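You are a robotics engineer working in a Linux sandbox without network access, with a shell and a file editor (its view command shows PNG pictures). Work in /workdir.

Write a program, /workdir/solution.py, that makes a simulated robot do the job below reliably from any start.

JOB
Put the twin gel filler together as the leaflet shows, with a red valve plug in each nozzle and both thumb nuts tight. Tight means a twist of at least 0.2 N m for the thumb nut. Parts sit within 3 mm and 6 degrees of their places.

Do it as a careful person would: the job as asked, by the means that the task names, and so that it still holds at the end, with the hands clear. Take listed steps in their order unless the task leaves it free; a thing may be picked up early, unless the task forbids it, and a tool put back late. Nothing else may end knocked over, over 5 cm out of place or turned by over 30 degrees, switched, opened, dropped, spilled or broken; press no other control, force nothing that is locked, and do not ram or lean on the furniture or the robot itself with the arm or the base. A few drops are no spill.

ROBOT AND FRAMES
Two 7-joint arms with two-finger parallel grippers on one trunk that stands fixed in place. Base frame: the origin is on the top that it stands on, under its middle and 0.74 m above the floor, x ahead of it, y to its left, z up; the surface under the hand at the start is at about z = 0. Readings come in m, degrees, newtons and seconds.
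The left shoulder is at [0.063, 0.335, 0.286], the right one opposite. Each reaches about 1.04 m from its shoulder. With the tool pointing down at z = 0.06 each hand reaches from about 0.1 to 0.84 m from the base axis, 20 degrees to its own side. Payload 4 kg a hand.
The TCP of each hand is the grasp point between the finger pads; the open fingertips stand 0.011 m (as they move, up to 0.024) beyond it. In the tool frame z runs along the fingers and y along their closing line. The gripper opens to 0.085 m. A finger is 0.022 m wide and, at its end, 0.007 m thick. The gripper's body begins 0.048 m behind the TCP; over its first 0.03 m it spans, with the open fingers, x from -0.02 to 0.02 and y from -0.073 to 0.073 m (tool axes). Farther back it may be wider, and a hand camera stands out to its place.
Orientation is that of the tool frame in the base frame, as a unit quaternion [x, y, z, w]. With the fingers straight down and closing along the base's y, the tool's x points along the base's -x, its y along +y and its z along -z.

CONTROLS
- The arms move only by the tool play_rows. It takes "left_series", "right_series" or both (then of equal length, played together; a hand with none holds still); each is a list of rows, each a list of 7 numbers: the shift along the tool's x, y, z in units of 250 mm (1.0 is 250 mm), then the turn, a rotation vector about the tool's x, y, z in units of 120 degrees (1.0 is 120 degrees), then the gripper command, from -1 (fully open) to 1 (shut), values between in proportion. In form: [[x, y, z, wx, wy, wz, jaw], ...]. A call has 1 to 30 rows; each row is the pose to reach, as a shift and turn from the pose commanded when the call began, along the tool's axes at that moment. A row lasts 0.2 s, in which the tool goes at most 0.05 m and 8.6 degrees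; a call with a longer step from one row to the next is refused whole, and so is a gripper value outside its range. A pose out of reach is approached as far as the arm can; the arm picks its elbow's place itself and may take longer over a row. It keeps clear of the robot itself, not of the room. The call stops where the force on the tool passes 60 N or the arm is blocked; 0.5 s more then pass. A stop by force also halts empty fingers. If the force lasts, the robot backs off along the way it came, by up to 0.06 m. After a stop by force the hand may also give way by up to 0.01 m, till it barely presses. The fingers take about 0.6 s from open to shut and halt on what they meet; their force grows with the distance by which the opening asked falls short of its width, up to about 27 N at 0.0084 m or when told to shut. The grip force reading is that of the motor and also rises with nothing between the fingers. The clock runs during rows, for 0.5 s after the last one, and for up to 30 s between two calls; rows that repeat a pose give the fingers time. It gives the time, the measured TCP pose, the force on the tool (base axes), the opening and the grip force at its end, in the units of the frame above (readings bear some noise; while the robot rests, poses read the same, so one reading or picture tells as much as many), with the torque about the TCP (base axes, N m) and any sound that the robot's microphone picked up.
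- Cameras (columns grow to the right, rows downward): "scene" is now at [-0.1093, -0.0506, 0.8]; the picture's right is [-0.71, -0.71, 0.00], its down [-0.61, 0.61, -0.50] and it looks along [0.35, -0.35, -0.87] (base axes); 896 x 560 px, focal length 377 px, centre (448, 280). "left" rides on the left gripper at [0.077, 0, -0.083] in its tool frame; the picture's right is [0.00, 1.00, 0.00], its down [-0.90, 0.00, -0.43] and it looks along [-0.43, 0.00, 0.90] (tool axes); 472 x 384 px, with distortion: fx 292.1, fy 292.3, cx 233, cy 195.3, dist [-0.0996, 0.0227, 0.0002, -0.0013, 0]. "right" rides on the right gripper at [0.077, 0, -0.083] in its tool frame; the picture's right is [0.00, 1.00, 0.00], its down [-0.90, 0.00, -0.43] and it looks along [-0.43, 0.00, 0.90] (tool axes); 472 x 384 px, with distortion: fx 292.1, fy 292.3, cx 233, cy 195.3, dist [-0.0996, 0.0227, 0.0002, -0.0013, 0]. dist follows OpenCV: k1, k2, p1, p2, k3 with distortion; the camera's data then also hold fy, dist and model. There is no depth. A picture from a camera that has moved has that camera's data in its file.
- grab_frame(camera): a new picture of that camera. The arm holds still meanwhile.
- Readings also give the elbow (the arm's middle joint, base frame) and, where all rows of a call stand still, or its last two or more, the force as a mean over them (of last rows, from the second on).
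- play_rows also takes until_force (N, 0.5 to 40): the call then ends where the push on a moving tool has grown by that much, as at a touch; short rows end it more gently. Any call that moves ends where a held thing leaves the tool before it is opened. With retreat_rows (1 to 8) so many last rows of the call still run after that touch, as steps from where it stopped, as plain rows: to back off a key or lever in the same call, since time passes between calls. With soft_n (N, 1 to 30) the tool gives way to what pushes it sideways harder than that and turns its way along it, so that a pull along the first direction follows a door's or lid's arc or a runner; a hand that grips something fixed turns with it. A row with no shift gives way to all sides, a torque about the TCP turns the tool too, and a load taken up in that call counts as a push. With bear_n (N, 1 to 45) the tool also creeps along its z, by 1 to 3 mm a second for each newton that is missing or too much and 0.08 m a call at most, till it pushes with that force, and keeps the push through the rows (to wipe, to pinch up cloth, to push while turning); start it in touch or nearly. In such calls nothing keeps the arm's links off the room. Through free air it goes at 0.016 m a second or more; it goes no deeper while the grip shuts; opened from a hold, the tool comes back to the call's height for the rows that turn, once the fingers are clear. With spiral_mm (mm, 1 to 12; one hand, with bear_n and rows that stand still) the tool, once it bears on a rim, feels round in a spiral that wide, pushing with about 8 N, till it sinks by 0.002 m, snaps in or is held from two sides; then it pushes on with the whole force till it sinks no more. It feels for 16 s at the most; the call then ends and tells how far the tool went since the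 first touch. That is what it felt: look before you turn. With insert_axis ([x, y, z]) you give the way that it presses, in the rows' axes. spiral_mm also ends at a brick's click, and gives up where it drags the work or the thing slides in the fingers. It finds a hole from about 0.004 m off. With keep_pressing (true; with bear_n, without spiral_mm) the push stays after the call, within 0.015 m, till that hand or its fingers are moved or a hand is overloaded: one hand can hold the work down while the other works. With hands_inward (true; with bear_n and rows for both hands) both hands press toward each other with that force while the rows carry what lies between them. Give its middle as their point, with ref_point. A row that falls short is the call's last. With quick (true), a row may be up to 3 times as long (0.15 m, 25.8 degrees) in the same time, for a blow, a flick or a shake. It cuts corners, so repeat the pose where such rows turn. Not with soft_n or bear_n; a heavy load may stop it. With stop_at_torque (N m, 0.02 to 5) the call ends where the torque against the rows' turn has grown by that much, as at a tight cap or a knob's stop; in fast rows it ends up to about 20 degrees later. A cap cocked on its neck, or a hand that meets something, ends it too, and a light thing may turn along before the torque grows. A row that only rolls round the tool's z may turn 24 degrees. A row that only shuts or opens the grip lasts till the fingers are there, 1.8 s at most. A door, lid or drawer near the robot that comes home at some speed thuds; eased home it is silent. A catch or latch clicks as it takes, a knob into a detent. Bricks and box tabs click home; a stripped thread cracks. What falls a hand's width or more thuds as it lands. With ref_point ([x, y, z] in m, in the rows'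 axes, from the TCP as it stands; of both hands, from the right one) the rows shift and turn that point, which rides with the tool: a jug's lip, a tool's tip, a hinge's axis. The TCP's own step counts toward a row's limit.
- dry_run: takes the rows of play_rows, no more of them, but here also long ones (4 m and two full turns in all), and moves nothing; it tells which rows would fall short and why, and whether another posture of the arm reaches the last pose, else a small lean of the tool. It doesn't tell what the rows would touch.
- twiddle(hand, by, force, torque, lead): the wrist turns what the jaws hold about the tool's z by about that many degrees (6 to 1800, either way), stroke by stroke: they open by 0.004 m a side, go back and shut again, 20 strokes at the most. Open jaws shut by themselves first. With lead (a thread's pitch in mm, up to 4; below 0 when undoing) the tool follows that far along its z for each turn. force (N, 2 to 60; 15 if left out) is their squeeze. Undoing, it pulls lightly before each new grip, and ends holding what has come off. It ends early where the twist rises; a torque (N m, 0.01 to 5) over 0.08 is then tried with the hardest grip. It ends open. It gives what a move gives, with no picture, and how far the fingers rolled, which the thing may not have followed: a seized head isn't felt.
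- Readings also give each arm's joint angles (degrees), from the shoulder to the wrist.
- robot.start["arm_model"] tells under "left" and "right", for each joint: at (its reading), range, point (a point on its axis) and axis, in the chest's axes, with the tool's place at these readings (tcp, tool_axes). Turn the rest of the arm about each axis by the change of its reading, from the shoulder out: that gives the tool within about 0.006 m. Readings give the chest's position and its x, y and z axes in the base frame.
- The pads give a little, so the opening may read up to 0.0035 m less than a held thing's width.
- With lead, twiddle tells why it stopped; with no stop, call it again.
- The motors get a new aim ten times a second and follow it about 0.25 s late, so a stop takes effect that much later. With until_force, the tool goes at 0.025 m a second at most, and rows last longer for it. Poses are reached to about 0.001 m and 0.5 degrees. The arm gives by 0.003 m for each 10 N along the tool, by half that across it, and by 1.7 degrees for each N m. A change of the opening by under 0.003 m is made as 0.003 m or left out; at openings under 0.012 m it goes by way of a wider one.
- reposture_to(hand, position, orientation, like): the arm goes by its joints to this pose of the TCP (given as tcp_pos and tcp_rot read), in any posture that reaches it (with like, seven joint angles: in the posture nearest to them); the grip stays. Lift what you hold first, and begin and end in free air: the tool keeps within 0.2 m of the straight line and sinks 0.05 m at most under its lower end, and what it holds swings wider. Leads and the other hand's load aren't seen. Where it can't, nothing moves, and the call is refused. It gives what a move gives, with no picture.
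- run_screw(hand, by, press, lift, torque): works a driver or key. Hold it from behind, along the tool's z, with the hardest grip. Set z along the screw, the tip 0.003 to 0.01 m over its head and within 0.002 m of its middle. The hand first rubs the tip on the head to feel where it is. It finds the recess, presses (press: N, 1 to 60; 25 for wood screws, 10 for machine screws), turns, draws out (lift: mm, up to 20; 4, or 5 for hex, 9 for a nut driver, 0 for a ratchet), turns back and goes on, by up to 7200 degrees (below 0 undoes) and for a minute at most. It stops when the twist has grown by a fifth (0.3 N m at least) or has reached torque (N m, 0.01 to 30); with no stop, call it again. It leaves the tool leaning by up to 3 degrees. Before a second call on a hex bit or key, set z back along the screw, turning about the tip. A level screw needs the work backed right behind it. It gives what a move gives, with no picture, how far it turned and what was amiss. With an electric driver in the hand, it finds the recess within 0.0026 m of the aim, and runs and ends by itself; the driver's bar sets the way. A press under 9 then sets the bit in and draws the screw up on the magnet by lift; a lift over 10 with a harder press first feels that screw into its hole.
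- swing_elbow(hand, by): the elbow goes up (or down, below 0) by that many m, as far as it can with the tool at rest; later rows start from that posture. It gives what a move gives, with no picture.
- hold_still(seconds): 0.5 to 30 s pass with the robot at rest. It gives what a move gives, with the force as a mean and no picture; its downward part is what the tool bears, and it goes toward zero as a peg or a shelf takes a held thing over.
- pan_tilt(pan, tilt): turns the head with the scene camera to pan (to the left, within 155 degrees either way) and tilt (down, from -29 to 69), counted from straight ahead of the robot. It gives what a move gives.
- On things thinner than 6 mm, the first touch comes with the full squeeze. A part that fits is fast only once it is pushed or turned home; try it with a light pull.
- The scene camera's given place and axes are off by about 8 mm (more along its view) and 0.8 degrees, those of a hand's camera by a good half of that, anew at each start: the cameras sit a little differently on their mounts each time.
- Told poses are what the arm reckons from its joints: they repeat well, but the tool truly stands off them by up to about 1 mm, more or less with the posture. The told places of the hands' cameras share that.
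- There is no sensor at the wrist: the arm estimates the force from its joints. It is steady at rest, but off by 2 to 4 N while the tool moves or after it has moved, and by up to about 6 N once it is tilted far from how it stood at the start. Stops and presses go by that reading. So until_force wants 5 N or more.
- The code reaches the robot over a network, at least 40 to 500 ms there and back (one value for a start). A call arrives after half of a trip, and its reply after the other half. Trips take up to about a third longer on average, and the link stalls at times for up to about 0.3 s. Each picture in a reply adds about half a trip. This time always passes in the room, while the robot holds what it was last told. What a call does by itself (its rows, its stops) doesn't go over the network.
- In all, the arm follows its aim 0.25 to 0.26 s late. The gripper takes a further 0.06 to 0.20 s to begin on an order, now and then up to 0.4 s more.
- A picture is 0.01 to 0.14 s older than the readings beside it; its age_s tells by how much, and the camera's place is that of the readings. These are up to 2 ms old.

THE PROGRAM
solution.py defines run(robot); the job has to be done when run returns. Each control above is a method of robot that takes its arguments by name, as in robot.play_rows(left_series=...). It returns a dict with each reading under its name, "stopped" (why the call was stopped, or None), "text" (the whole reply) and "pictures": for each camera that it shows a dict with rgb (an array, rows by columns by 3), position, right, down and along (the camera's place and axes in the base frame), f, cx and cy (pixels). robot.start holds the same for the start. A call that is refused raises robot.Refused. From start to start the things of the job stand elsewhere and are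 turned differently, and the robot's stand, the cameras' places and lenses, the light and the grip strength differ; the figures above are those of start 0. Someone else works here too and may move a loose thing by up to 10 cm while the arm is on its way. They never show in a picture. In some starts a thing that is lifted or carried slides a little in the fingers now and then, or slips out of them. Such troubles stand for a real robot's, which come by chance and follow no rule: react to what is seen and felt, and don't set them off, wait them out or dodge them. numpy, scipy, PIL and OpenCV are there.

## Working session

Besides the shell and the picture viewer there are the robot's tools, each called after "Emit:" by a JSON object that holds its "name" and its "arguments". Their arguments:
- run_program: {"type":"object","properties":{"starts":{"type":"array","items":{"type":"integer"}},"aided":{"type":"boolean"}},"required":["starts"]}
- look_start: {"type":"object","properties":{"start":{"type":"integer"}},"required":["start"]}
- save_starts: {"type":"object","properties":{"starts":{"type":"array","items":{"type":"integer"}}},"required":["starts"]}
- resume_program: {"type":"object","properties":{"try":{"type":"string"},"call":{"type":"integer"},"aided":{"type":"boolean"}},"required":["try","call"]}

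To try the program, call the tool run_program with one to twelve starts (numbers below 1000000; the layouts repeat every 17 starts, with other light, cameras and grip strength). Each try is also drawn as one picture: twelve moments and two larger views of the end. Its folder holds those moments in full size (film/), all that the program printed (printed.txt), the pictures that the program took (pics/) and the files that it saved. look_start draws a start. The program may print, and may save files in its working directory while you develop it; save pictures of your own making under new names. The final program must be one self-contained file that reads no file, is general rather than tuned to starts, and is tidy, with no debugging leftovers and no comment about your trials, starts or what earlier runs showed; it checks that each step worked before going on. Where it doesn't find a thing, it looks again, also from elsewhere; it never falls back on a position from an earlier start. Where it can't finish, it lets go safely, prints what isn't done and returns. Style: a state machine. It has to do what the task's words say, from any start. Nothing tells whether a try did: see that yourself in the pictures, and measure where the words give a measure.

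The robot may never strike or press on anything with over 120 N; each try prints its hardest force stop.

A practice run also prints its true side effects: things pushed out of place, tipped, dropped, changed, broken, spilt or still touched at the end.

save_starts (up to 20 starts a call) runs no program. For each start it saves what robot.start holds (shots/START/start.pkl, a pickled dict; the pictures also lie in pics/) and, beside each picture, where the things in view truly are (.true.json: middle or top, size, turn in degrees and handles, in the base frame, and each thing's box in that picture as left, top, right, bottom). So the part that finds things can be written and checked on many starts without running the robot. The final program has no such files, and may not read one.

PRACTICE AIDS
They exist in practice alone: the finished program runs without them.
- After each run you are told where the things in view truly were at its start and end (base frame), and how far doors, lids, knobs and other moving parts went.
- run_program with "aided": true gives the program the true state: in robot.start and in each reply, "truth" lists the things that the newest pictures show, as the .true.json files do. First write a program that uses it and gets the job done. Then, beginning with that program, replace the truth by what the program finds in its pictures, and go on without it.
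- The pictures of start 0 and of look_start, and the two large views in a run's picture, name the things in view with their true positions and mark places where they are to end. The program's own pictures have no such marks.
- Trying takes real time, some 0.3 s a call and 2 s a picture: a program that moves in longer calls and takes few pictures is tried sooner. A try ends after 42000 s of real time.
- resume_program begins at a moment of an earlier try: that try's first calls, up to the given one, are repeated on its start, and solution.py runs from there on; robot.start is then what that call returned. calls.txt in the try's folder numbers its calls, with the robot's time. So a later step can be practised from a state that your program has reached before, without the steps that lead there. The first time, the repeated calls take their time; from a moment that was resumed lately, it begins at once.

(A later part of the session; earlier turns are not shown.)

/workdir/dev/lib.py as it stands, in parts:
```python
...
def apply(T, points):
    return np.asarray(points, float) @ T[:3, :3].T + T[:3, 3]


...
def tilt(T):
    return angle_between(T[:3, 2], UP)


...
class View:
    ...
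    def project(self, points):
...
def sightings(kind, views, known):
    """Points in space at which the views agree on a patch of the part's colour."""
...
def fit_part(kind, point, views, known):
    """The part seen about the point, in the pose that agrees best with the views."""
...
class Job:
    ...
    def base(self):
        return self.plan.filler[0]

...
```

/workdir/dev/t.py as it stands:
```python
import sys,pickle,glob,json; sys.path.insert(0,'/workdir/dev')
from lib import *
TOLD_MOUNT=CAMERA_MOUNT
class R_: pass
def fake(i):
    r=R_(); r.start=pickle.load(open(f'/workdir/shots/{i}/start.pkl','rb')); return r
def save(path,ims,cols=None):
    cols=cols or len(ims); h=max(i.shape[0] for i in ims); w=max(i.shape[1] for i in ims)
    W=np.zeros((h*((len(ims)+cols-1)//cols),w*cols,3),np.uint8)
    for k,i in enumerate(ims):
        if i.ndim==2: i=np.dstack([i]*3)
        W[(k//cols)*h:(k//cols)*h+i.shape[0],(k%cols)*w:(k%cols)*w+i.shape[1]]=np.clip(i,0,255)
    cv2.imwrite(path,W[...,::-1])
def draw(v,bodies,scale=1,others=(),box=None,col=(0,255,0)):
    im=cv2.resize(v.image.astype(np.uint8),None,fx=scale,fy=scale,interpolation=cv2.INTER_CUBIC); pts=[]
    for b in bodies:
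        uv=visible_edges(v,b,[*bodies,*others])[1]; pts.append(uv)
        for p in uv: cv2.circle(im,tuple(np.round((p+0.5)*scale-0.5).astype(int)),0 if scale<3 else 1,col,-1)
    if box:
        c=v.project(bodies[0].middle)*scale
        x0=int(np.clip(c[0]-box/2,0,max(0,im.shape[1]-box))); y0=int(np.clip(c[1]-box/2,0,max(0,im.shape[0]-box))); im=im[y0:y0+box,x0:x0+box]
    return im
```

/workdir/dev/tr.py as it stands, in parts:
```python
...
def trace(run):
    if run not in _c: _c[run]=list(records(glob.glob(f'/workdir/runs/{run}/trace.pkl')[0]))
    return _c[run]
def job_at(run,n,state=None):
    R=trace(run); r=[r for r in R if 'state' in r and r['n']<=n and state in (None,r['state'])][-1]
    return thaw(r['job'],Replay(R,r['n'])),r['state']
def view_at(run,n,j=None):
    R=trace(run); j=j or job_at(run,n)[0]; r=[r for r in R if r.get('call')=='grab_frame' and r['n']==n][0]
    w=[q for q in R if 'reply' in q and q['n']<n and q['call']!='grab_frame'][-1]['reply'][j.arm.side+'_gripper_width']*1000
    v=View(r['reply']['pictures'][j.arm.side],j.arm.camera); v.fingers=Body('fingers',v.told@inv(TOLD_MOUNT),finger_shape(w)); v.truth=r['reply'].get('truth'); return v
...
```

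```bash
cd /workdir && cat src/50_arm.py src/60_planner.py; cat dev/q6.py; cat dev/tr.py
```

```text
# ---------------------------------------------------------------- the arm

CAMERA_MOUNT = shift(77, 0, -83.5) @ turn(y=-25.5) @ turn(z=90)    # about where the camera is in the tool frame
FULLY_OPEN = 85.3


class Arm:
    """One arm: where its tool is, what it can reach, and its calls to the robot."""

    def __init__(self, robot, side):
        self.robot, self.side = robot, side
        self.camera = Camera()
        model = robot.start["arm_model"][side]
        joints = 1000 * np.array([*model["point"], model["tcp"]])
        self.shoulder = joints[1] + 1000 * np.array(robot.start["chest position"])
        self.upper_arm, self.forearm, self.hand = (norm(joints[k + 2] - joints[k]) for k in (1, 3, 5))
        self.sense = np.sign(model["axis"][0][2])    # of the joints that turn about the upright
        self.bias = np.zeros(3)           # from the noisy TCP reading to the camera's steadier one
        self.evidence = [(0.1 * np.eye(5), np.zeros(5))]    # equations for the bias and for the camera's told place
        self.asked = FULLY_OPEN
        self._read(robot.start)
        self.T = self.reading

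    def _read(self, reply):
        axes = Rotation.from_quat(reply[f"{self.side}_tcp_rot"]).as_matrix()
        self.reading = pose(1000 * np.array(reply[f"{self.side}_tcp_pos"]) + self.bias, axes)
        self.opening = 1000 * reply[f"{self.side}_gripper_width"]
        self.joints = np.array(reply[f"{self.side}_joint angles"])
        self.force = np.array(reply[f"{self.side}_contact_force"])
        self.torque = np.array(reply[f"{self.side}_torque"])
        self.reply = reply

    def call(self, control, **arguments):
        """Run a control that moves the arm by itself; true if nothing stopped it."""
        self._read(getattr(self.robot, control)(hand=self.side, **arguments))
        self.T = self.reading
        return not self.reply["stopped"]

    def look(self):
        """A view from the hand's camera. Its told pose gives the tool's more steadily than the readings do."""
        view = View(self.robot.grab_frame(camera=self.side)["pictures"][self.side], self.camera)
        told, raw = view.told @ inv(CAMERA_MOUNT), self.reading[:3, 3] - self.bias
        self.evidence.append((np.hstack([np.eye(3, 2), told[:3, :3]]), told[:3, 3] - raw))
        x, y, *offset = np.linalg.lstsq(*map(np.concatenate, zip(*self.evidence)), rcond=None)[0]
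        self.bias = np.array([x, y, 0])
        self.reading = pose(raw + self.bias, self.reading[:3, :3])
        self.T = told @ inv(shift(*offset))
        view.fingers = Body("fingers", self.T, finger_shape(self.opening))
        return view

    def rows(self, poses):
        steps = inv(self.T) @ np.array(poses)
        jaw = np.clip(1 - 2 * self.asked / FULLY_OPEN, -1, 1)
        return np.column_stack([steps[:, :3, 3] / 250, rotation_vector(steps) / 120, np.full(len(steps), jaw)])

    def play(self, poses, **options):
        """Go through the poses; true if the tool came to the last one."""
        while poses:
            rows = self.rows(poses[:30])
            too_far = np.flatnonzero(norm(rows[:, 3:6], axis=1) > 160 / 120)
            count = too_far[0] if len(too_far) else len(rows)
            self._read(self.robot.play_rows(**{f"{self.side}_series": rows[:count].tolist()}, **options))
            self.T, poses = poses[count - 1], poses[count:]
            miss = inv(self.T) @ self.reading
            if self.reply["stopped"] or norm(miss[:3, 3]) > 4 or norm(rotation_vector(miss)) > 2.5:
                self.T = self.reading
                return False
        return True

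    def move(self, goal, speed=200, **options):
        """Go straight to the pose, at no more than that many mm a second."""
        return self.play(glide(self.T, goal, speed / 5), **options)

    def grip(self, opening):
        self.asked = opening
        self.play([self.T])

    def lower(self, by, force):
        """Go down by so much; or, where the push grows by that force, come to rest on what is there."""
        if self.move(shift(z=-by) @ self.T, until_force=force):
            return True
        self.move(shift(z=-2) @ self.T)
        self.T = self.reading
        return False

    def bear(self, force, spiral=None):
        """Push down with that force; with a spiral of so many mm, feel for an opening first."""
        options = {"spiral_mm": spiral, "insert_axis": (-self.T[2, :3]).tolist()} if spiral else {}
        self.play([self.T] * 10, bear_n=force, **options)
        self.T = self.reading

    def back_off(self, by):
        self.move(self.T @ shift(z=-by))
        self.T = self.reading

    def rise(self, height):
        if self.T[2, 3] < height:
            self.move(shift(z=height - self.T[2, 3]) @ self.T)
            self.T = self.reading

    def park(self):
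        """Go up and out to the arm's own side, out of the other's way."""
        self.rise(380)
        outward = shift(*self.shoulder[:2]) @ turn(z=np.copysign(60, self.shoulder[1])) @ shift(300, 0, 400)
        self.move(outward @ downward(yaw_and_lean(self.T)[0] - heading(self.T[:3, 3] - self.shoulder)))

    def roll(self, opening, by, sink=0.0, **options):
        """Set the fingers, then turn about the tool's axis and follow it by so much; true if nothing stopped it."""
        self.asked = opening
        steps = np.linspace(0, 1, int(abs(by) / 23) + 2)
        return self.play([self.T @ shift(z=sink * t) @ turn(z=by * t) for t in steps], **options)

    @property
    def turning_over(self):
        """Whether the shoulder or the wrist has swung round to its far side, where it soon runs into a limit."""
        joints = self.joints
        return joints[1] < 0 and abs(joints[2]) > 45 or joints[5] < -30 and abs(joints[4]) > 90

    def straighten(self):
        """Bring the joints back to the posture with the elbow up."""
        elbow, wrist, roll, _ = np.ravel(self.posture(self.T))
        azimuth = heading(self.T[:3, 3] - self.shoulder)
        with suppress(self.robot.Refused):
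            self.call("reposture_to", position=(self.T[:3, 3] / 1000).tolist(),
                      orientation=Rotation.from_matrix(self.T[:3, :3]).as_quat().tolist(),
                      like=[self.sense * azimuth, 0, 0, elbow, 0, wrist, self.sense * roll])

    def holds(self, width):
        return max(width - 4, 1.2) < self.opening < width + 3

    def bones(self, poses):
        """With the elbow up: the way from the shoulder to the wrist, and to the elbow along that way and across it."""
        reach = poses[:, :3, 3] - self.hand * poses[:, :3, 2] - self.shoulder
        span, out = norm(reach, axis=1, keepdims=True), unit(reach)
        along = (self.upper_arm ** 2 - self.forearm ** 2 + span ** 2) / (2 * span)
        across = np.sqrt(np.maximum(self.upper_arm ** 2 - along ** 2, 0))
        return reach, out * along, unit(UP - out * out[:, 2:]) * across

    def links(self, poses):
        """Points along the upper arm and the forearm, with the elbow up or swung to either side."""
        reach, along, across = self.bones(poses)
        aside = np.cross(unit(reach), across)
        elbows = [along + np.cos(a) * across + np.sin(a) * aside for a in np.radians((-50, 0, 50))]
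        return self.shoulder + np.stack([point for elbow in elbows for t in (0.3, 0.47, 0.65, 0.82, 1)
                                         for point in (t * elbow, reach + t * (elbow - reach))], 1)

    def posture(self, poses):
        """The bends of elbow and wrist, the wrist's roll, and the twist of forearm and tool together."""
        poses = np.asarray(poses).reshape(-1, 4, 4)
        x, y, z = (poses[:, :3, k] for k in range(3))
        reach, along, across = self.bones(poses)
        upper = along + across
        fore, hinge = unit(reach - upper), unit(np.cross(UP, reach))
        roll = np.degrees(np.arctan2(dot(fore, y), dot(fore, x)))
        straightened = y - (fore + z) * (dot(y, fore) / (1 + dot(z, fore)))[:, None]
        twist = np.degrees(np.arctan2(dot(straightened, np.cross(fore, hinge)), -dot(straightened, hinge)))
        elbow = np.where(across.any(1), angle_between(upper, fore), 0)
        return elbow, angle_between(fore, z), roll, twist

    @property
    def twist(self):
        return self.posture(self.T)[3][0]

    def ease(self, poses):
        """By how many degrees the poses keep the joints from their limits; below zero out of reach."""
        elbow, wrist, roll, twist = self.posture(poses)
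        plain = (wrist > 20) & (np.abs(wrap(twist - roll)) < 80)
        turning = np.where(plain, 172 - np.abs(roll), 110 - np.abs(twist))
        return np.minimum.reduce([(elbow - 10) / 2, 2 * (144 - elbow), 116 - wrist, turning / 4])


# ---------------------------------------------------------------- ways

TABLE = Body("table", np.eye(4), Shape().block(2000, 2000, -100, 0))


class Planner:
    """Finds poses and ways for one arm among the things that are known to stand about."""

    def __init__(self, arm):
        self.arm = arm
        x, y, _ = arm.shoulder
        trunk = [Body("trunk", shift(*place), Shape().rod(62, 0, top))
                 for place, top in (((x, y), 350), ((x, -y), 350), ((-100, 0), 800))]
        self.fixed = [TABLE, *trunk]
        self.filler = []                  # the base, and the parts on it in the order of fitting
        self.loose = []
        self.load = None                  # the held part, with its pose in the tool frame
        self.shunned = []                 # tool poses to which the arm didn't get

    @property
    def things(self):
        return self.fixed + self.filler + self.loose

    @property
    def sag(self):
        """How much more room a tall load needs under it, since it may slide in the fingers."""
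        return max(leeway(self.load, self.arm.opening) - 22, 0)

    def room(self, poses, opening=None, ignore=()):
        """The least clearance of the arm and its load at each pose; with an opening given, of the empty arm."""
        poses = np.asarray(poses).reshape(-1, 4, 4)
        things = [thing for thing in self.things if thing not in ignore]
        balls = gripper_balls(self.arm.opening if opening is None else opening)
        if self.load and opening is None:
            carried = self.load.shape.balls
            carried = np.column_stack([apply(self.load.T, carried[:, :3]), carried[:, 3]])
            balls = np.vstack([balls, carried, carried + (0, 0, self.sag, 0)])
        tall = [thing for thing in things if thing.kind not in ("trunk", "table")]
        return np.minimum(clearance(poses, balls, things), least_gap(self.arm.links(poses), 65, tall))

    def rate(self, ways, opening, least, ignore=()):
        """How good each way (a row of tool poses) is; minus infinity where it is blocked or out of reach."""
        lean = angle_between(ways[:, 0, :3, 2], -UP)
        ease = self.arm.ease(ways).reshape(len(ways), -1).min(1)
        score = np.where((lean < 62) & (ease > 2), np.minimum(ease, 14) - 0.1 * lean, -np.inf)
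        for T in self.shunned:
            near = norm(ways[:, :, :3, 3] - T[:3, 3], axis=2).min(1) < 70
            score -= 12 * (near & (norm(rotation_vector(inv(T) @ ways[:, 0]), axis=1) < 25))
        for poses in ways.transpose(1, 0, 2, 3):
            free = np.isfinite(score)
            if free.any():
                room = self.room(poses[free], opening, ignore)
                score[free] += np.where(room > least, 0.6 * np.minimum(room, 12) + np.minimum(room, 4), -np.inf)
        return score

    def _corners(self, start, goal):
        """Lists of corner poses that may lead to the goal, the plainest first."""
        def at_height(T, z):
            return shift(z=max(z - T[2, 3], 0)) @ T

        heights = np.arange(min(start[2, 3], goal[2, 3]) + 30, 420, 30)
        yield [goal]
        for z in heights:
            yield [at_height(start, z), at_height(goal, z), goal]
        azimuths = [heading(T[:3, 3] - self.arm.shoulder) for T in (start, goal)]
        middle = azimuths[0] + wrap(azimuths[1] - azimuths[0]) / 2
        for z, reach, aside in itertools.product((260, 340), (400, 300, 500), (0, 25, -25)):
            hub = (shift(*self.arm.shoulder[:2], z) @ turn(z=middle + aside) @ shift(reach)) @ downward(180)
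            for lift, drop in itertools.product((0, z - 100, z), repeat=2):
                yield [at_height(start, lift), hub, at_height(goal, drop), goal]

    def route(self, goal, margin):
        """Poses that lead to the goal within the joints' limits and, away from the ends, that far from everything."""
        ends = np.array([self.arm.T, goal])
        least_ease = min(1, self.arm.ease(ends).min() - 0.2)
        end_room = self.room(ends)
        for corners in self._corners(*ends):
            for long_way in (False, True) if len(corners) < 4 else (False,):
                poses, fine = [], []
                for k, (a, b) in enumerate(zip([ends[0], *corners], corners)):
                    last = k == len(corners) - 1
                    if last or not np.allclose(a, b):
                        round_about = long_way and k == len(corners) // 2
                        poses += glide(a, b, 40, round_about) + [b] * (not last)
                        fine += glide(a, b, 12, round_about)
                fine = np.array(fine)
                if self.arm.ease(fine).min() >= least_ease:
                    away = norm(fine[:, None, :2, 3] - ends[:, :2, 3], axis=2)
                    if (self.room(fine) > np.minimum((end_room + 0.2 * away).min(1) - 1, margin)).all():
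                        return poses
        return None

    def follow(self, goal):
        """Go to the pose by a free way; true if the tool came there."""
        for _ in range(3):
            poses = self.route(goal, 22) or self.route(goal, 8)
            if not poses:
                return False
            arrived = self.arm.play(poses)
            self.arm.T = self.arm.reading
            if arrived or self.arm.reply["stopped"]:
                return arrived
        return False

    def travel(self, goal):
        """Go to the pose, and set the arm right high up if it turns over; true if the tool came there."""
        arm = self.arm
        for _ in range(2):
            if arm.turning_over and self.follow(shift(z=max(400 - arm.T[2, 3], 0)) @ arm.T):
                arm.straighten()
            arrived = self.follow(goal)
            if arm.reply["stopped"] or not arm.turning_over:
                break
        if not (arrived or arm.reply["stopped"]):
            self.shunned.append(goal)
        return arrived

    def viewpoints(self, target, distance, yaw):
        """Free poses from which the hand's camera sees the target, those that look toward yaw first."""
        choices = sorted(itertools.product(range(-165, 181, 15), (-15, 0, 15, 30, 45), (1, 1.25, 1.6)),
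                         key=lambda c: abs(c[0]) + 2 * abs(c[1]) + 150 * c[2])
        for aside, lean, stretch in choices:
            axes = downward(yaw + aside, lean)
            T = shift(*(target - apply(axes @ CAMERA_MOUNT, (0, 0, stretch * distance)))) @ axes
            if self.arm.ease(T)[0] > 3 and self.room(T)[0] > 22:
                eye = (T @ CAMERA_MOUNT)[:3, 3]
                blind = np.array([target + unit(eye - target) * 45])
                if not any(thing.hides(blind, eye)[0] for thing in self.things):
                    yield T

    def look_at(self, sights, distance):
        """A view for each target and yaw to which a way leads."""
        views = []
        for target, yaw in sights:
            if any(map(self.travel, itertools.islice(self.viewpoints(target, distance, yaw), 4))):
                views.append(self.arm.look())
        return views

    def look_round(self, target, distance, turned=0):
        """Views of the target from three sides."""
        inward = heading(self.arm.shoulder - target) + turned
        side = np.copysign(85, wrap(yaw_and_lean(self.arm.T)[0] - inward))
        return self.look_at([(target, inward + k * side) for k in (1, 0, -1)], distance)


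from tr import *
j,_=job_at('036_start111',255,'choose'); plan=j.plan
p=[b for b in plan.loose if b.kind=='plug'][0]
Bi=inv(j.board.T)
print(apply(Bi,p.middle),(Bi@p.T)[:3,2],p.resting,p.margin,'shoulder',apply(Bi,plan.arm.shoulder))
for b in plan.loose: print(b.kind,apply(Bi,b.middle),b.margin)
tasks=ways_to_take(plan,p,grasps('plug'))
print(len(grasps('plug')),[(t.grasp.lean,t.grasp.width,round(t.score)) for t in tasks])
print(sorted({(g.lean,g.width) for g in grasps('plug')}))
for pl in rests(plan,j.board,p):
    t=best_task(plan,tasks,pl); print(len(pl.poses),t and (t.grasp.lean,t.score))
print(free_spots(plan,j.board,p.middle,p))
from t import *
import lib, time
np.set_printoptions(precision=1,suppress=True,linewidth=220)
exec(open('/workdir/dev/h_spy.py').read().split('STATES =')[0],lib.__dict__)
from lib import thaw,records
NAMES = {'drip pan': 'pan', 'valve plug': 'plug', 'push bar': 'bar', 'thumb nut': 'nut','filler base':'base'}
class Replay:
    class Refused(Exception): pass
    def __init__(s,R,n): s.start=R[0]['start']; s.q=[r for r in R if 'call' in r and r['n']>n]
    def __getattr__(s,k):
        def call(**a):
            r=s.q.pop(0); assert r['call']==k,(r['call'],k,r['n']); return r['reply']
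        return call
_c={}
def trace(run):
    if run not in _c: _c[run]=list(records(glob.glob(f'/workdir/runs/{run}/trace.pkl')[0]))
    return _c[run]
def job_at(run,n,state=None):
    R=trace(run); r=[r for r in R if 'state' in r and r['n']<=n and state in (None,r['state'])][-1]
    return thaw(r['job'],Replay(R,r['n'])),r['state']
def view_at(run,n,j=None):
    R=trace(run); j=j or job_at(run,n)[0]; r=[r for r in R if r.get('call')=='grab_frame' and r['n']==n][0]
    w=[q for q in R if 'reply' in q and q['n']<n and q['call']!='grab_frame'][-1]['reply'][j.arm.side+'_gripper_width']*1000
    v=View(r['reply']['pictures'][j.arm.side],j.arm.camera); v.fingers=Body('fingers',v.told@inv(TOLD_MOUNT),finger_shape(w)); v.truth=r['reply'].get('truth'); return v
def show(run,a=0,b=9999,kinds=()):
    R=trace(run); j=thaw([r for r in R if 'state' in r][0]['job'],Replay(R,0))
    for r in R[1:]:
        if 'state' in r:
            j=thaw(r['job'],Replay(R,0))
            if a<=r['n']<=b:
                x=''
                if r['state']=='pick': x=f"lean {j.task.grasp.lean} at {j.task.part.middle} tilt {tilt(j.task.part.T):.0f} final {j.final}"
                if j.plan and j.plan.load: L=j.task.grasp.T@j.plan.load.T; x=f'load off {L[:3,3]} {rotation_vector(L)}'
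                print(f"== {r['n']} {r['state']} {j.step.kind if j.done<14 else ''} {x}")
        elif a<=r['n']<=b and 'reply' in r:
            o=r['reply']; s=j.arm.side if j.arm else 'right'; Bi=inv(j.base.T) if j.plan and j.plan.filler else np.eye(4)
            if r['call']=='grab_frame':
                T=[t for t in o.get('truth') or [] if NAMES.get(t['name'],t['name']) in (*kinds,j.step.kind if j.done<14 else '')]
                tcp=apply(Bi,(View(o['pictures'][s],Camera()).told@inv(TOLD_MOUNT))[:3,3]) if s in o['pictures'] else ''
                print(f"  {r['n']} look {tcp}",*[f"{t['name'][-6:]}{apply(Bi,1000*np.array(t['centre']))}t{t['tilt']}" for t in T])
            else:
                ar={k:(round(v,1) if isinstance(v,float) else v) for k,v in r['args'].items() if 'series' not in k and k not in('hand','insert_axis')}
                print(f"  {r['n']} {o['time']} {r['call'][:4]} {ar or ''} {apply(Bi,1000*np.array(o[s+'_tcp_pos']))} w{1000*o[s+'_gripper_width']:.1f} F{np.array(o[s+'_contact_force'])@Bi[:3,:3].T} {(o['stopped'] or '')[:45]} {o.get('sound') or ''}")
        elif 'refused' in r: print(r['n'],'REFUSED',r['refused'])
def states(run):
    R=trace(run); last=None
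    for r in R:
        if 'state' in r:
            j=thaw(r['job'],Replay(R,0))
            if j.done!=last: last=j.done; print('\n',j.step.kind if j.done<14 else 'end',end=': ')
            print(r['n'],r['state'],end=', ')
    print()
if __name__=='__main__':
    if len(sys.argv)==2: states(sys.argv[1])
    else: show(sys.argv[1],int(sys.argv[2]),int(sys.argv[3]),sys.argv[4:])
```

```bash
cd /workdir/dev && python3 q6.py; python3 tr.py 036_start111 | cut -c1-900; cat ../runs/036_start111/printed.txt | head -20
```

```text
[181.5  39.8  15.8] [-0.9  0.4  0. ] True 2.5 shoulder [323.1 343.5 285.8]
clamp plate [-242.7  -48.9   22. ] 1
bar [-40.5 -90.8  15.8] 2.5
nut [414.1  50.6   6. ] 2.5
nut [256.8  -7.4  14. ] 2.5
piston [ 259.9 -109.7   55.5] 2.5
piston [-64.1 212.7  34.2] 2.5
barrel [ 33.1 141.9  36. ] 2.5
barrel [191.  -96.1  36. ] 2.5
plug [181.5  39.8  15.8] 2.5
461 [(85, 16, 44), (90, 16, 44), (90, 16, 44), (85, 16, 43), (85, 16, 42), (80, 16, 42), (90, 16, 42), (90, 16, 42), (90, 16, 42), (90, 16, 42), (85, 16, 42), (95, 16, 42), (95, 16, 42), (80, 16, 41), (85, 16, 41), (90, 16, 41), (90, 16, 41), (90, 16, 41), (90, 16, 41), (80, 16, 41), (95, 16, 40), (95, 16, 40), (80, 16, 40), (95, 16, 40), (95, 16, 40), (100, 16, 39), (75, 16, 39), (95, 16, 39), (95, 16, 39), (75, 16, 39), (95, 16, 39), (95, 16, 39), (85, 16, 38), (75, 16, 38), (100, 16, 38), (100, 16, 38), (80, 16, 38), (100, 16, 37), (100, 16, 37), (100, 16, 37), (105, 16, 37), (85, 7.5, 37), (85, 7.5, 37), (105, 16, 36), (100, 16, 36), (80, 7.5, 36), (85, 7.5, 35), (85, 7.5, 35), (100, 16, 35), (105, 16, 35), (90, 7.5, 35), (90, 7.5, 35), (100, 16, 35), (80, 7.5, 35), (90, 7.5, 34), (90, 7.5, 34), (75, 16, 34), (110, 16, 34), (70, 16, 34), (110, 16, 33), (110, 16, 33), (105, 16, 33), (95, 7.5, 33), (95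, 7.5, 33), (100, 16, 33), (75, 7.5, 33), (95, 7.5, 32), (95, 7.5, 32), (105, 16, 32), (75, 7.5, 32), (105, 16, 32), (115, 16, 32), (115, 16, 31), (70, 7.5, 31), (70, 16, 31), (105, 16, 31), (120, 16, 30), (100, 7.5, 29), (70, 16, 29), (70, 16, 29), (120, 16, 29), (105, 16, 29), (125, 16, 28), (110, 16, 27), (100, 7.5, 27), (110, 16, 27), (110, 16, 27), (125, 16, 26), (130, 16, 26), (130, 16, 24), (135, 16, 24), (115, 16, 23), (115, 16, 23), (70, 16, 22), (140, 16, 22), (65, 7.5, 21), (120, 16, 20), (120, 16, 19), (135, 7.5, 19), (125, 16, 17), (140, 7.5, 17), (125, 16, 16), (130, 16, 14), (130, 16, 13)]
[(0, 16), (5, 16), (10, 16), (15, 16), (20, 16), (25, 16), (30, 16), (35, 16), (40, 16), (45, 16), (50, 16), (55, 7.5), (55, 16), (60, 7.5), (60, 16), (65, 7.5), (65, 16), (70, 7.5), (70, 16), (75, 7.5), (75, 16), (80, 7.5), (80, 16), (85, 7.5), (85, 16), (90, 7.5), (90, 16), (95, 7.5), (95, 16), (100, 7.5), (100, 16), (105, 7.5), (105, 16), (110, 7.5), (110, 16), (115, 7.5), (115, 16), (120, 7.5), (120, 16), (125, 7.5), (125, 16), (130, 7.5), (130, 16), (135, 7.5), (135, 16), (140, 7.5), (140, 16), (145, 7.5), (145, 16), (150, 7.5), (150, 16), (155, 7.5), (155, 16), (160, 7.5), (160, 16), (165, 7.5), (165, 16), (170, 7.5), (170, 16), (175, 7.5), (175, 16), (180, 7.5), (180, 16)]
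48 None
96 None
32 (90, np.float64(98.57821947668306))
[array([  80., -100.,    8.]), array([180.,  40.,   8.]), array([-160.,  120.,    8.]), array([320., -60.,   8.])]

 pan: 0 find_bench, 3 survey, 23 choose, 23 pick, 31 carry, 33 line_up, 36 insert, 39 carry, 41 line_up, 44 insert, 48 release, 51 try_floor, 58 search, 66 choose, 66 pick, 74 carry, 76 line_up, 79 insert, 82 carry, 84 line_up, 87 insert, 92 release, 95 try_floor, 109 advance, 
 nozzle plate: 110 choose, 110 pick, 118 carry, 120 line_up, 123 insert, 127 release, 130 advance, 
 nozzle: 131 choose, 131 pick, 139 carry, 141 line_up, 144 insert, 146 release, 149 advance, 
 nozzle: 150 choose, 150 pick, 158 carry, 160 line_up, 163 insert, 165 release, 168 advance, 
 plug: 169 choose, 169 search, 176 choose, 176 pick, 184 search, 192 choose, 192 search, 200 choose, 200 pick, 208 carry, 210 line_up, 213 insert, 215 push, 218 release, 221 press, 228 advance, 
 plug: 229 choose, 229 pick, 237 carry, 239 line_up, 242 insert, 244 release, 247 search, 255 choose, 255 pick, 263 carry, 265 line_up, 268 insert, 270 release, 273 search, 281 choose, 281 pick, 289 carry, 291 line_up, 294 insert, 296 release, 299 search, 307 choose, 307 pick, 316 carry, 318 line_up, 321 insert, 323 release, 326 search, 334 choose, 334 pick, 343 carry, 345 line_up, 348 insert, 350 release, 353 search, 361 choose, 361 pick, 369 carry, 371 line_up, 374 insert, 376 release, 379 search, 387 choose, 387 pick, 396 carry, 398 line_up, 401 insert, 403 release, 406 search, 414 choose, 414 pick, 422 carry, 424 line_up, 427 insert, 429 release, 432 search, 440 choose, 440 pick, 448 carry, 450 line_up, 453 insert, 455 release, 458 search, 466 choose, 466 pick, 475 carry, 477 line_up, 480 insert, 482 release, 485 search, 493 choose, 493 pick, 502 carry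, 504 line_up, 507 insert, 509 r
pan: it stopped 5 mm short
pan: it lies on a rail
pan: it stopped 2 mm short
pan: in place
nozzle plate: in place
nozzle: in place
nozzle: in place
plug: the grasp missed
plug: in place
plug: laid on its side for a better grasp
plug: laid on its side for a better grasp
plug: laid on its side for a better grasp
plug: laid on its side for a better grasp
plug: laid on its side for a better grasp
plug: laid on its side for a better grasp
plug: laid on its side for a better grasp
plug: laid on its side for a better grasp
plug: laid on its side for a better grasp
plug: laid on its side for a better grasp
plug: laid on its side for a better grasp
```

```bash
cd /workdir/dev && python3 tr.py 036_start105 425 520 | cut -c1-220
```

```text
  425 661.2 play  [-32.4   0.5 231.3] w0.0 F[-1.3 -0.4 -0.7]  
  426 662.0 play  [-33.5  -0.  232.7] w0.0 F[-0.4 -0.6 -1. ]  
  427 662.8 play  [-33.2  -0.2 221.4] w0.0 F[-0.1 -0.6  2.3]  
  428 664.2 play {'until_force': 7} [-33.3  -0.5 213.5] w0.0 F[-1.2 -0.4  1.4] stopped in row 1 (right hand): the force on t 
  429 665.0 play  [-33.4  -0.6 213.4] w0.0 F[-0.8 -0.   4.2]  
  430 look [-33.6  -1.  213.5] piston[-4.7 90.9 47. ]t0 piston[-32.7   0.3 142. ]t0
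  431 666.0 play  [-33.1  -0.3 236.9] w0.0 F[-1.5  0.1 -1.5]  
== 431 advance piston 
  432 666.8 play  [-33.1  -0.3 236.5] w0.0 F[-1.4  0.1 -1.6]  
== 432 choose piston 
== 432 pick piston lean 0 at [ 403.6 -382.    55.5] tilt 0 final True
  433 669.7 play  [-33.1  -0.3 236.5] w24.1 F[-1.5  0.1 -1.6]  
  434 671.9 play  [ -3.7  90.9 145.4] w24.1 F[-1.3 -0.1  0.6]  
  435 look [ -3.9  90.3 145.7] piston[-4.7 90.9 47. ]t0 piston[-32.7   0.3 142. ]t0
  436 673.1 play  [-4.8 90.6 94.2] w24.1 F[-1.  -2.3  1. ]  
  437 674.5 play {'until_force': 9} [-5.2 90.3 76.7] w24.1 F[-1.8 -1.1  1.4]  
  438 675.7 play  [-5.2 90.4 76.4] w8.2 F[-1.6 -1.1  1.4]  
  439 look [-5.5 89.7 76.4] piston[-5.4 90.2 47. ]t0 piston[-32.7   0.3 142. ]t0
  440 678.4 play  [ -5.1  90.6 116.8] w8.2 F[-2.3 -0.2 -2.6]  
== 440 carry piston load off [ 0.3 -0.2 -0.3] [-0.   0.1  0. ]
  441 680.6 play  [ 32.5   0.4 266.4] w0.0 F[-0.6  1.8 -0.8] stopped in row 9 (right hand): the held thing 
  442 681.5 play  [ 32.7  -0.  266.1] w0.0 F[-0.   1.6 -0.8]  
== 442 search piston 
  443 682.7 play  [ 32.7  -0.  266.1] w40.1 F[ 0.1  1.5 -0.8]  
  444 684.0 play  [ 47.9 -49.9 204. ] w40.1 F[-0.4  1.3 -0.4]  
  445 look [ 47.4 -50.2 203.7] piston[ 41.7 209.8   3. ]t100 piston[-32.7   0.3 142. ]t0
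  446 685.6 play  [ 25.  -50.7 204.5] w40.1 F[-0.1 -0.4 -0.8]  
  447 look [ 24.5 -51.  204.5] piston[ 41.7 209.8   3. ]t100 piston[-32.7   0.3 142. ]t0
  448 690.9 play  [-50.   55.6 184.3] w40.1 F[ 0.7 -2.1  1.4]  
  449 look [-50.   54.8 184.1] piston[ 41.7 209.8   3. ]t100 piston[-32.7   0.3 142. ]t0
  450 693.6 play  [-94.   84.1 245.7] w40.1 F[-0.6 -0.1 -1.3]  
  451 look [-94.   83.7 245.4] piston[ 41.7 209.8   3. ]t100 piston[-32.7   0.3 142. ]t0
  452 697.9 play  [ 20.6 -85.  276.1] w40.1 F[-1.5  0.8 -1.4]  
  453 look [ 20.  -85.3 276. ] piston[ 41.7 209.8   3. ]t100 piston[-32.7   0.3 142. ]t0
  454 699.5 play  [ 56.7 -82.6 277.3] w40.1 F[-2.1 -1.7  0.2]  
  455 look [ 56.5 -83.4 277.4] piston[ 41.7 209.8   3. ]t100 piston[-32.7   0.3 142. ]t0
== 455 choose piston 
== 455 shove piston 
  456 708.2 play  [ 56.8 -82.9 277.2] w0.0 F[-1.6 -1.3 -1. ]  
  457 710.6 play  [ 43.8 -47.4 112.1] w0.0 F[ 0.3 -0.8 -0.2]  
  458 713.2 play {'until_force': 9} [ 43.2 -48.   62.5] w0.0 F[-0.8 -3.3  0.3]  
  459 718.2 play {'until_force': 9} [152.2 -63.4  62.6] w0.0 F[-2.5 -1.6 -2.1]  
  460 719.0 play  [145.8 -62.2  62.6] w0.0 F[ 0.5 -2.  -1.3]  
  461 720.2 play  [146.2 -62.6 113.2] w0.0 F[-1.5 -1.1 -2.1]  
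== 461 search piston 
  462 721.5 play  [146.2 -62.5 113. ] w40.1 F[-1.5 -1.1 -2.1]  
  463 723.0 play  [145.9 -62.9 151.3] w40.1 F[-2.2 -1.9 -1.5]  
  464 726.8 play  [143.9 -42.2 152.8] w40.1 F[-1.6  0.5 -2.8]  
  465 look [143.4 -42.5 152.4] piston[ 41.7 209.8   3. ]t100 piston[-32.   1. 142.]t0
  466 730.2 play  [138.5 -71.9 149.3] w40.1 F[ 0.4 -0.3 -1.3]  
  467 look [138.1 -72.3 149.1] piston[ 41.7 209.8   3. ]t100 piston[-32.   1. 142.]t0
  468 733.2 play  [160.6 -43.1 150.6] w40.1 F[-2.2 -1.8 -0.5]  
  469 look [160.  -43.6 150.3] piston[ 41.7 209.8   3. ]t100 piston[-32.   1. 142.]t0
  470 738.8 play  [160.6 -43.3 152.6] w40.1 F[-1.8 -0.9 -2.4]  
  471 740.4 play  [221.3 -40.1 275.8] w40.1 F[ 0.2  0.2 -1. ]  
  472 look [220.6 -40.6 275.6] piston[ 41.7 209.8   3. ]t100 piston[-32.   1. 142.]t0
  473 743.4 play  [ 147.8 -130.3  276.3] w40.1 F[-0.4  0.9 -1.4]  
  474 look [ 147.4 -130.7  276.6] piston[ 41.7 209.8   3. ]t100 piston[-32.   1. 142.]t0
  475 746.4 play  [ 49.8 -65.5 276.5] w40.1 F[-0.1 -3.5 -0.1]  
  476 look [ 49.6 -65.9 276.5] piston[ 41.7 209.8   3. ]t100 piston[-32.   1. 142.]t0
  477 757.0 play  [-174.6   59.5  226.8] w40.1 F[-0.7 -0.6 -1.3]  
  478 757.8 play  [-185.6   65.6  224.5] w40.1 F[-0.6 -1.8 -1.6]  
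  479 look [-186.3   65.2  224.6] piston[ 41.7 209.8   3. ]t100 piston[-32.   1. 142.]t0
  480 763.1 play  [-259.7 -101.7  234.2] w40.1 F[ 0.6  0.8 -1.8]  
  481 764.4 play  [-269.2 -124.3  235.4] w40.1 F[-0.4  0.5  0.2]  
  482 look [-269.5 -125.1  235.5] piston[ 41.7 209.8   3. ]t100 piston[-32.   1. 142.]t0
  483 769.6 play  [   7.7 -122.3  225.4] w40.1 F[-1.3 -0.6  0.1]  
  484 770.8 play  [  45.  -122.   223.7] w40.1 F[-1.8 -0.  -1.5]  
  485 look [  45.  -122.9  223.5] piston[ 41.7 209.8   3. ]t100 piston[-32.   1. 142.]t0
  486 775.4 play  [-28.9  65.6 236.1] w40.1 F[-0.6  1.9  1.3]  
  487 look [-29.1  64.7 235.9] piston[ 41.7 209.8   3. ]t100 piston[-32.   1. 142.]t0
  488 779.2 play  [264.6  77.6 223.9] w40.1 F[-1.8  0.8 -0.2]  
  489 780.8 play  [264.6  77.7 392. ] w40.1 F[-0.2  0.8 -2.7]  
  490 783.8 repo {'position': [0.2231140661748497, -0.18166090792734196, 0.4], 'orientation': [0.3808499746591564, 0.9246357652486081, 0.0009996062327011978, 0.0009996062327011978], 'like': [np.float64(43.376487047647366
  491 785.4 play  [264.9  78.5 224.2] w40.1 F[-2.2 -0.9  0.9]  
  492 look [264.   77.9 224.7] piston[ 41.7 209.8   3. ]t100 piston[-32.   1. 142.]t0
  493 790.4 play  [137.2 -97.3 223.3] w40.1 F[-0.6 -1.  -1. ]  
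  494 791.6 play  [ 117.9 -124.   223.5] w40.1 F[ 0.  -0.6 -0.9]  
  495 look [ 117.6 -124.4  223.6] piston[ 41.7 209.8   3. ]t100 piston[-32.   1. 142.]t0
  496 794.1 play  [ 308.2 -121.8  224.5] w40.1 F[-2.8 -1.3 -1.5]  
  497 look [ 307.8 -122.3  224.3] piston[ 41.7 209.8   3. ]t100 piston[-32.   1. 142.]t0
  498 796.7 play  [307.2  66.8 224.4] w40.1 F[-2.5 -1.3 -1.5]  
  499 look [306.8  66.4 224.2] piston[ 41.7 209.8   3. ]t100 piston[-32.   1. 142.]t0
== 499 choose piston 
== 499 search piston 
  500 804.4 play  [307.2  66.8 224.4] w40.1 F[-2.5 -1.3 -1.5]  
  501 807.4 play  [ -7.3  53.9 207.5] w40.1 F[ 0.6 -0.8 -0.7]  
  502 look [ -7.2  52.9 207.3] piston[ 41.7 209.8   3. ]t100 piston[-32.   1. 142.]t0
  503 813.1 play  [-64.9 -74.  187.4] w40.1 F[-2.6  0.3 -1.1]  
  504 look [-65.1 -74.4 187.1] piston[ 41.7 209.8   3. ]t100 piston[-32.   1. 142.]t0
  505 815.3 play  [ -1.2 -50.9 206.6] w40.1 F[-3.2 -2.3 -1.2]  
  506 look [ -1.8 -51.6 207.1] piston[ 41.7 209.8   3. ]t100 piston[-32.   1. 142.]t0
  507 817.8 play  [ -2.5 -85.5 278.9] w40.1 F[-1.3 -1.8 -0.9]  
  508 look [ -3.1 -86.3 278.8] piston[ 41.7 209.8   3. ]t100 piston[-32.   1. 142.]t0
  509 820.4 play  [-126.2  -81.5  247.3] w40.1 F[ 1.1 -0.6 -0.3]  
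  510 look [-126.3  -82.2  247.5] piston[ 41.7 209.8   3. ]t100 piston[-32.   1. 142.]t0
  511 824.6 play  [-11.9  86.6 279. ] w40.1 F[-0.4 -0.9 -1. ]  
  512 look [-12.3  86.1 278.7] piston[ 41.7 209.8   3. ]t100 piston[-32.   1. 142.]t0
  513 831.8 play  [-117.5   73.5  246.8] w40.1 F[-0.3 -1.  -1. ]  
  514 835.0 play  [-185.8   64.6  225.5] w40.1 F[ 2.1 -0.1 -1.4]  
  515 look [-186.4   64.3  225.1] piston[ 41.7 209.8   3. ]t100 piston[-32.   1. 142.]t0
  516 840.2 play  [-258.5 -102.   233.8] w40.1 F[-1.2  0.9  0.1]  
  517 841.5 play  [-268.5 -123.9  236. ] w40.1 F[-0.1 -0.  -2.1]  
  518 look [-269.2 -124.3  235.8] piston[ 41.7 209.8   3. ]t100 piston[-32.   1. 142.]t0
  519 846.8 play  [   8.3 -123.7  225.9] w40.1 F[-3.4 -1.8 -1. ]  
  520 848.0 play  [  45.4 -123.4  224.2] w40.1 F[-1.  -1.6  0.1]  
706 REFUSED it found no way there; nothing moved
710 REFUSED it found no way there; nothing moved
```

```bash
cd /workdir/dev && cat t.py | head -60; cat sheet.py; cat ../src/30_vision.py
```

```text
import sys,pickle,glob,json; sys.path.insert(0,'/workdir/dev')
from lib import *
TOLD_MOUNT=CAMERA_MOUNT
class R_: pass
def fake(i):
    r=R_(); r.start=pickle.load(open(f'/workdir/shots/{i}/start.pkl','rb')); return r
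def save(path,ims,cols=None):
    cols=cols or len(ims); h=max(i.shape[0] for i in ims); w=max(i.shape[1] for i in ims)
    W=np.zeros((h*((len(ims)+cols-1)//cols),w*cols,3),np.uint8)
    for k,i in enumerate(ims):
        if i.ndim==2: i=np.dstack([i]*3)
        W[(k//cols)*h:(k//cols)*h+i.shape[0],(k%cols)*w:(k%cols)*w+i.shape[1]]=np.clip(i,0,255)
    cv2.imwrite(path,W[...,::-1])
def draw(v,bodies,scale=1,others=(),box=None,col=(0,255,0)):
    im=cv2.resize(v.image.astype(np.uint8),None,fx=scale,fy=scale,interpolation=cv2.INTER_CUBIC); pts=[]
    for b in bodies:
        uv=visible_edges(v,b,[*bodies,*others])[1]; pts.append(uv)
        for p in uv: cv2.circle(im,tuple(np.round((p+0.5)*scale-0.5).astype(int)),0 if scale<3 else 1,col,-1)
    if box:
        c=v.project(bodies[0].middle)*scale
        x0=int(np.clip(c[0]-box/2,0,max(0,im.shape[1]-box))); y0=int(np.clip(c[1]-box/2,0,max(0,im.shape[0]-box))); im=im[y0:y0+box,x0:x0+box]
    return im
import sys,glob,cv2,numpy as np
run=sys.argv[1]; a,b=int(sys.argv[2]),int(sys.argv[3]); out=sys.argv[4] if len(sys.argv)>4 else '/workdir/dev/sheet.png'
fs=[f for f in sorted(glob.glob(f'/workdir/runs/{run}/pics/*.png')) if a<=int(f.split('/')[-1].split('_')[0])<=b and 'scene' not in f]
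ims=[]
for f in fs:
    im=cv2.resize(cv2.imread(f),(315,256),interpolation=cv2.INTER_AREA); cv2.putText(im,f.split('/')[-1][:3],(4,20),0,0.7,(0,255,255),2); ims.append(im)
while len(ims)%5: ims.append(ims[0]*0)
cv2.imwrite(out,np.vstack([np.hstack(ims[i:i+5]) for i in range(0,len(ims),5)])); print(len(fs))
# ---------------------------------------------------------------- pictures

class Camera:
    """What is learnt about a camera: how it truly sits on its mount, and how it shows the board's grey."""

    def __init__(self):
        self.mount = np.eye(4)
        self.grey = None


class View:
    """A picture with the camera that took it, and the fingers that stood in its way."""

    def __init__(self, picture, camera):
        self.camera = camera
        self.image = cv2.GaussianBlur(picture["rgb"].astype(np.float32), (0, 0), 0.7)
        self.size = np.array(self.image.shape[1::-1])
        self.focus = np.array([picture["f"], picture.get("fy", picture["f"])])
        self.centre = np.array([picture["cx"], picture["cy"]])
        self.lens = np.array(picture.get("dist", np.zeros(5)), float)
        axes = np.column_stack([picture["right"], picture["down"], picture["along"]])
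        self.told = pose(1000 * np.asarray(picture["position"]), Rotation.from_matrix(axes).as_matrix())
        self.fingers = None
        self.maps = {}                    # pictures made from this one

    @property
    def T(self):
        return self.told @ self.camera.mount

    @property
    def eye(self):
        return self.T[:3, 3]

    @property
    def hues(self):
        """Logarithms of red to green, green to blue and brightness, all zero on the camera's grey."""
        if "hues" not in self.maps:
            grey = self.camera.grey
            if grey is None:
                dull = np.ptp(self.image, axis=2) < 0.25 * self.image.max(2)
                grey = np.median(self.image[dull], axis=0)
            r, g, b = np.log((cv2.GaussianBlur(self.image, (0, 0), 0.8) + 6) / (grey + 6)).transpose(2, 0, 1)
            self.maps["hues"] = np.dstack([r - g, g - b, (r + g + b) / 3]).astype(np.float32)
        return self.maps["hues"]

    def project(self, points):
        T = self.T
        local = (points - T[:3, 3]) @ T[:3, :3]
        xy = local[..., :2] / np.maximum(local[..., 2:], 1)
        xy /= np.maximum(norm(xy, axis=-1, keepdims=True) / 1.7, 1)
        x, y, r2 = xy[..., 0], xy[..., 1], dot(xy, xy)
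        k1, k2, p1, p2, k3 = self.lens
        k = 1 + r2 * (k1 + r2 * (k2 + r2 * k3))
        bent = [x * k + 2 * p1 * x * y + p2 * (r2 + 2 * x * x), y * k + p1 * (r2 + 2 * y * y) + 2 * p2 * x * y]
        return np.stack(bent, -1) * self.focus + self.centre

    def on_plane(self, pixels, height):
        """Where the pixels' rays meet the level plane at that height."""
        K = np.array([[self.focus[0], 0, self.centre[0]], [0, self.focus[1], self.centre[1]], [0, 0, 1]])
        xy = cv2.undistortPoints(np.asarray(pixels, float).reshape(-1, 1, 2), K, self.lens)[:, 0]
        rays = np.column_stack([xy, np.ones(len(xy))]) @ self.T[:3, :3].T
        return self.eye + rays * ((height - self.eye[2]) / np.minimum(rays[:, 2], -1e-3))[:, None]

    def inside(self, pixels, border=4):
        return ((pixels > border) & (pixels < self.size - 1 - border)).all(-1)

    def sees(self, points, bodies=()):
        """Which points are in the picture and hidden neither by the fingers nor by the bodies."""
        eye = self.eye
        seen = self.inside(self.project(points))
        if not seen.any():
            return seen
        middle = points[seen].mean(0)
        reach = norm(points[seen] - middle, axis=1).max()
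        sight = eye - middle
        for body in [*bodies, *([self.fingers] if self.fingers else [])]:
            offset = body.middle - middle
            if norm(offset - sight * np.clip(offset @ sight / (sight @ sight), 0, 1)) < reach + body.shape.radius:
                seen[seen] = ~body.hides(points[seen], eye, 1.5 if body is self.fingers else -0.4)
        return seen


def sample(image, pixels):
    """The picture's values at any array of pixels."""
    flat = np.zeros((pixels[..., 0].size // 1000 + 1, 1000, 2), np.float32)
    flat.reshape(-1)[:pixels.size] = pixels.ravel()
    values = cv2.remap(image, flat, None, cv2.INTER_LINEAR, borderMode=cv2.BORDER_REPLICATE)
    return values.reshape(-1, *image.shape[2:])[:pixels[..., 0].size].reshape(pixels.shape[:-1] + image.shape[2:])


def visible_edges(view, body, others):
    """The body's edge points in sight, their pixels and the edges' normals in the picture."""
    points, tangents = body.shape.outline(apply(inv(body.T), view.eye))
    points, tangents = apply(body.T, points), tangents @ body.T[:3, :3].T
    seen = view.sees(points, {body, *others})
    points, tangents = points[seen], tangents[seen]
    pixels = view.project(points)
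    along = unit(view.project(points + 0.1 * tangents) - pixels)
    return points, pixels, np.column_stack([-along[:, 1], along[:, 0]])


def nearest_edges(image, pixels, normals, spread, contrast):
    """Along each normal, the offset of the likeliest edge within about spread pixels, and its weight."""
    step = max(0.5, spread / 4)
    offsets = np.arange(-12, 13) * step
    across = pixels[:, None] + offsets[:, None] * normals[:, None]
    aside = normals[:, None, ::-1] * (-1, 1)
    profile = sum(sample(image, across + k * aside) for k in (-1, 0, 1)).reshape(len(pixels), len(offsets), -1) / 3
    slope = norm(profile[:, 2:] - profile[:, :-2], axis=2) / (2 * min(step, 1.5))
    before, here, after = slope[:, :-2], slope[:, 1:-1], slope[:, 2:]
    offsets = offsets[2:-2]
    peaks = here * ((here >= before) & (here > after))
    best = np.arange(len(pixels)), (np.sqrt(peaks) * np.exp(-0.5 * (offsets / spread) ** 2)).argmax(1)
    bend = np.minimum(before[best] - 2 * here[best] + after[best], -1e-6)
    offset = offsets[best[1]] + step * np.clip(0.5 * (before[best] - after[best]) / bend, -1, 1)
    return offset, peaks[best] ** 2 / (peaks[best] ** 2 + contrast ** 2)


def edge_equations(view, body, others, spread, image):
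    """Per edge point: the point, its pixel's motion across the edge per mm, its offset and its weight."""
    points, pixels, normals = visible_edges(view, body, others)
    if not len(points):
        return None
    motion = np.column_stack([dot(view.project(points + 0.1 * e) - pixels, normals) * 10 for e in np.eye(3)])
    return (points, motion, *nearest_edges(image(view), pixels, normals, spread, body.shape.contrast))


def twist_columns(points, motion, frame):
    """The pixels' motion for a shift (mm) and a turn (degrees) of the points in that frame."""
    axes = frame[:3, :3]
    return np.hstack([motion @ axes, np.radians(np.cross(points - frame[:3, 3], motion) @ axes)])


def refine(slack, views, others=(), spreads=(3, 2, 1.5, 1.2), axes=np.eye(3), camera=None,
           image=lambda view: view.image):
    """Move bodies till their edges lie on those in the views.

    slack maps each body, or tuple of bodies that move as one, to how far it may be off, as three shifts
    and three turns along the given axes.
    With a camera, its place on its mount is fitted too.
    """
    groups = [key if isinstance(key, tuple) else (key,) for key in slack]
    members = [(k, body) for k, group in enumerate(groups) for body in group]
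    others = [*others, *itertools.chain(*groups)]
    prior = np.concatenate([*slack.values()] + ([(8, 8, 8, 1, 1, 1)] if camera else []))
    stiffness = 1 / np.maximum(prior, 1e-4) ** 2
    moved = np.zeros(len(prior))
    for spread in spreads:
        frames = [pose(group[0].middle, axes) for group in groups]
        rows = []
        for view, (k, body) in itertools.product(views, members):
            found = edge_equations(view, body, others, spread, image)
            if found:
                points, motion, offset, weight = found
                columns = np.zeros((len(points), len(prior)))
                columns[:, 6 * k:6 * k + 6] = twist_columns(points, motion, frames[k])
                if camera:
                    columns[:, -6:] = -twist_columns(points, motion, view.T)
                rows.append((columns, offset, weight))
        if not rows:
            return
        columns, offset, weight = (np.concatenate(part) for part in zip(*rows))
        step = np.zeros(len(prior))
        for scale in np.array([1.5, 1, 0.7, 0.5, 0.4, 0.4]) * spread:
            weighted = columns.T * (weight / (1 + ((offset - columns @ step) / scale) ** 2) / spread ** 2)
            step = np.linalg.solve(weighted @ columns + np.diag(stiffness), weighted @ offset - stiffness * moved)
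        moved += step
        for k, body in members:
            twist = step[6 * k:6 * k + 6]
            body.T = frames[k] @ shift(*twist[:3]) @ turn(*twist[3:]) @ inv(frames[k]) @ body.T
        if camera:
            camera.mount = camera.mount @ shift(*step[-6:-3]) @ turn(*step[-3:])


def edge_match(body, views, others=()):
    """The share of the body's visible edges that the views show, 0 to 1."""
    hits = []
    for view in views:
        _, pixels, normals = visible_edges(view, body, others)
        if len(pixels):
            offset, weight = nearest_edges(view.image, pixels, normals, 1.2, body.shape.contrast)
            hits.append(weight * np.exp(-0.5 * (offset / 0.8) ** 2))
    return np.concatenate(hits).mean() if hits else 0.0
```

```bash
cd /workdir/dev && cat > q7.py <<'EOF'
from tr import *
run='036_start105'
j,_=job_at(run,499,'choose'); plan=j.plan
Bi=inv(j.board.T)
print('true in board frame',apply(Bi@j.base.T,(41.7,209.8,3)))
print([(b.kind,apply(Bi,b.middle).round()) for b in plan.things])
R=trace(run)
ns=[r['n'] for r in R if r.get('call')=='grab_frame' and 476<r['n']<=499]
vs=[view_at(run,n,j) for n in ns]
ims=[]
for n,v in zip(ns,vs):
    im=v.image.astype(np.uint8).copy(); p=v.project(apply(j.base.T,(41.7,209.8,3))); cv2.circle(im,tuple(int(x) for x in p),40,(255,0,255),1); cv2.putText(im,str(n),(4,20),0,0.7,(255,255,0),2); ims.append(im)
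save('x.png',ims,4)
pts=sightings('piston',vs,plan.things)
for p in pts:
    b=fit_part('piston',p,vs,plan.things)
    print(apply(inv(j.base.T),p),b.score,tilt(b.T),apply(inv(j.base.T),b.middle))
EOF
python3 q7.py
```

```text
true in board frame [ 41.8 253.6  11. ]
[('table', array([550., 149., -50.])), ('trunk', array([270., 344., 175.])), ('trunk', array([ 744., -131.,  175.])), ('trunk', array([621., 219., 400.])), ('board', array([ 0., -0., 18.])), ('leaflet', array([-53., 420., 104.])), ('base', array([-1., 44., 92.])), ('pan', array([-0., 44., 28.])), ('nozzle plate', array([-1., 44., 84.])), ('nozzle', array([-34.,  44.,  82.])), ('nozzle', array([31., 44., 82.])), ('plug', array([-34.,  45., 101.])), ('plug', array([ 30.,  46., 101.])), ('barrel', array([-34.,  44., 124.])), ('barrel', array([ 31.,  44., 124.])), ('piston', array([-34.,  43., 150.])), ('clamp plate', array([-246.,  -49.,   22.])), ('bar', array([ 132., -109.,   15.])), ('nut', array([334.,  72.,  14.])), ('nut', array([ 371., -127.,   10.]))]
[309.8  -4.1  28. ] 0.12334604750041364 99.99999999123109 [342.9 -19.2  12.8]
[309.6  70.8  28. ] 0.12535385798307064 99.99999999473371 [317.4  34.6  12.8]
[377.9  28.2 130. ] 0.07470107184990857 99.99999999872882 [337.5  13.5  12.1]
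[ 74.3 -16.1   4. ] 0.23193955969262864 100.0000000061818 [ 35.6 -30.7  26.8]
[436.1  78.9  79. ] 0.06908784028371903 99.99999999851204 [443.6 142.2   2.8]
[-202.4  -66.5    1. ] 0.0999450561373891 100.00000000727992 [-178.6  -18.6   10.8]
[ -4.4 -30.9   1. ] 0.14290563299248105 100.00000000528426 [ 12.2 -29.1  26.6]
```

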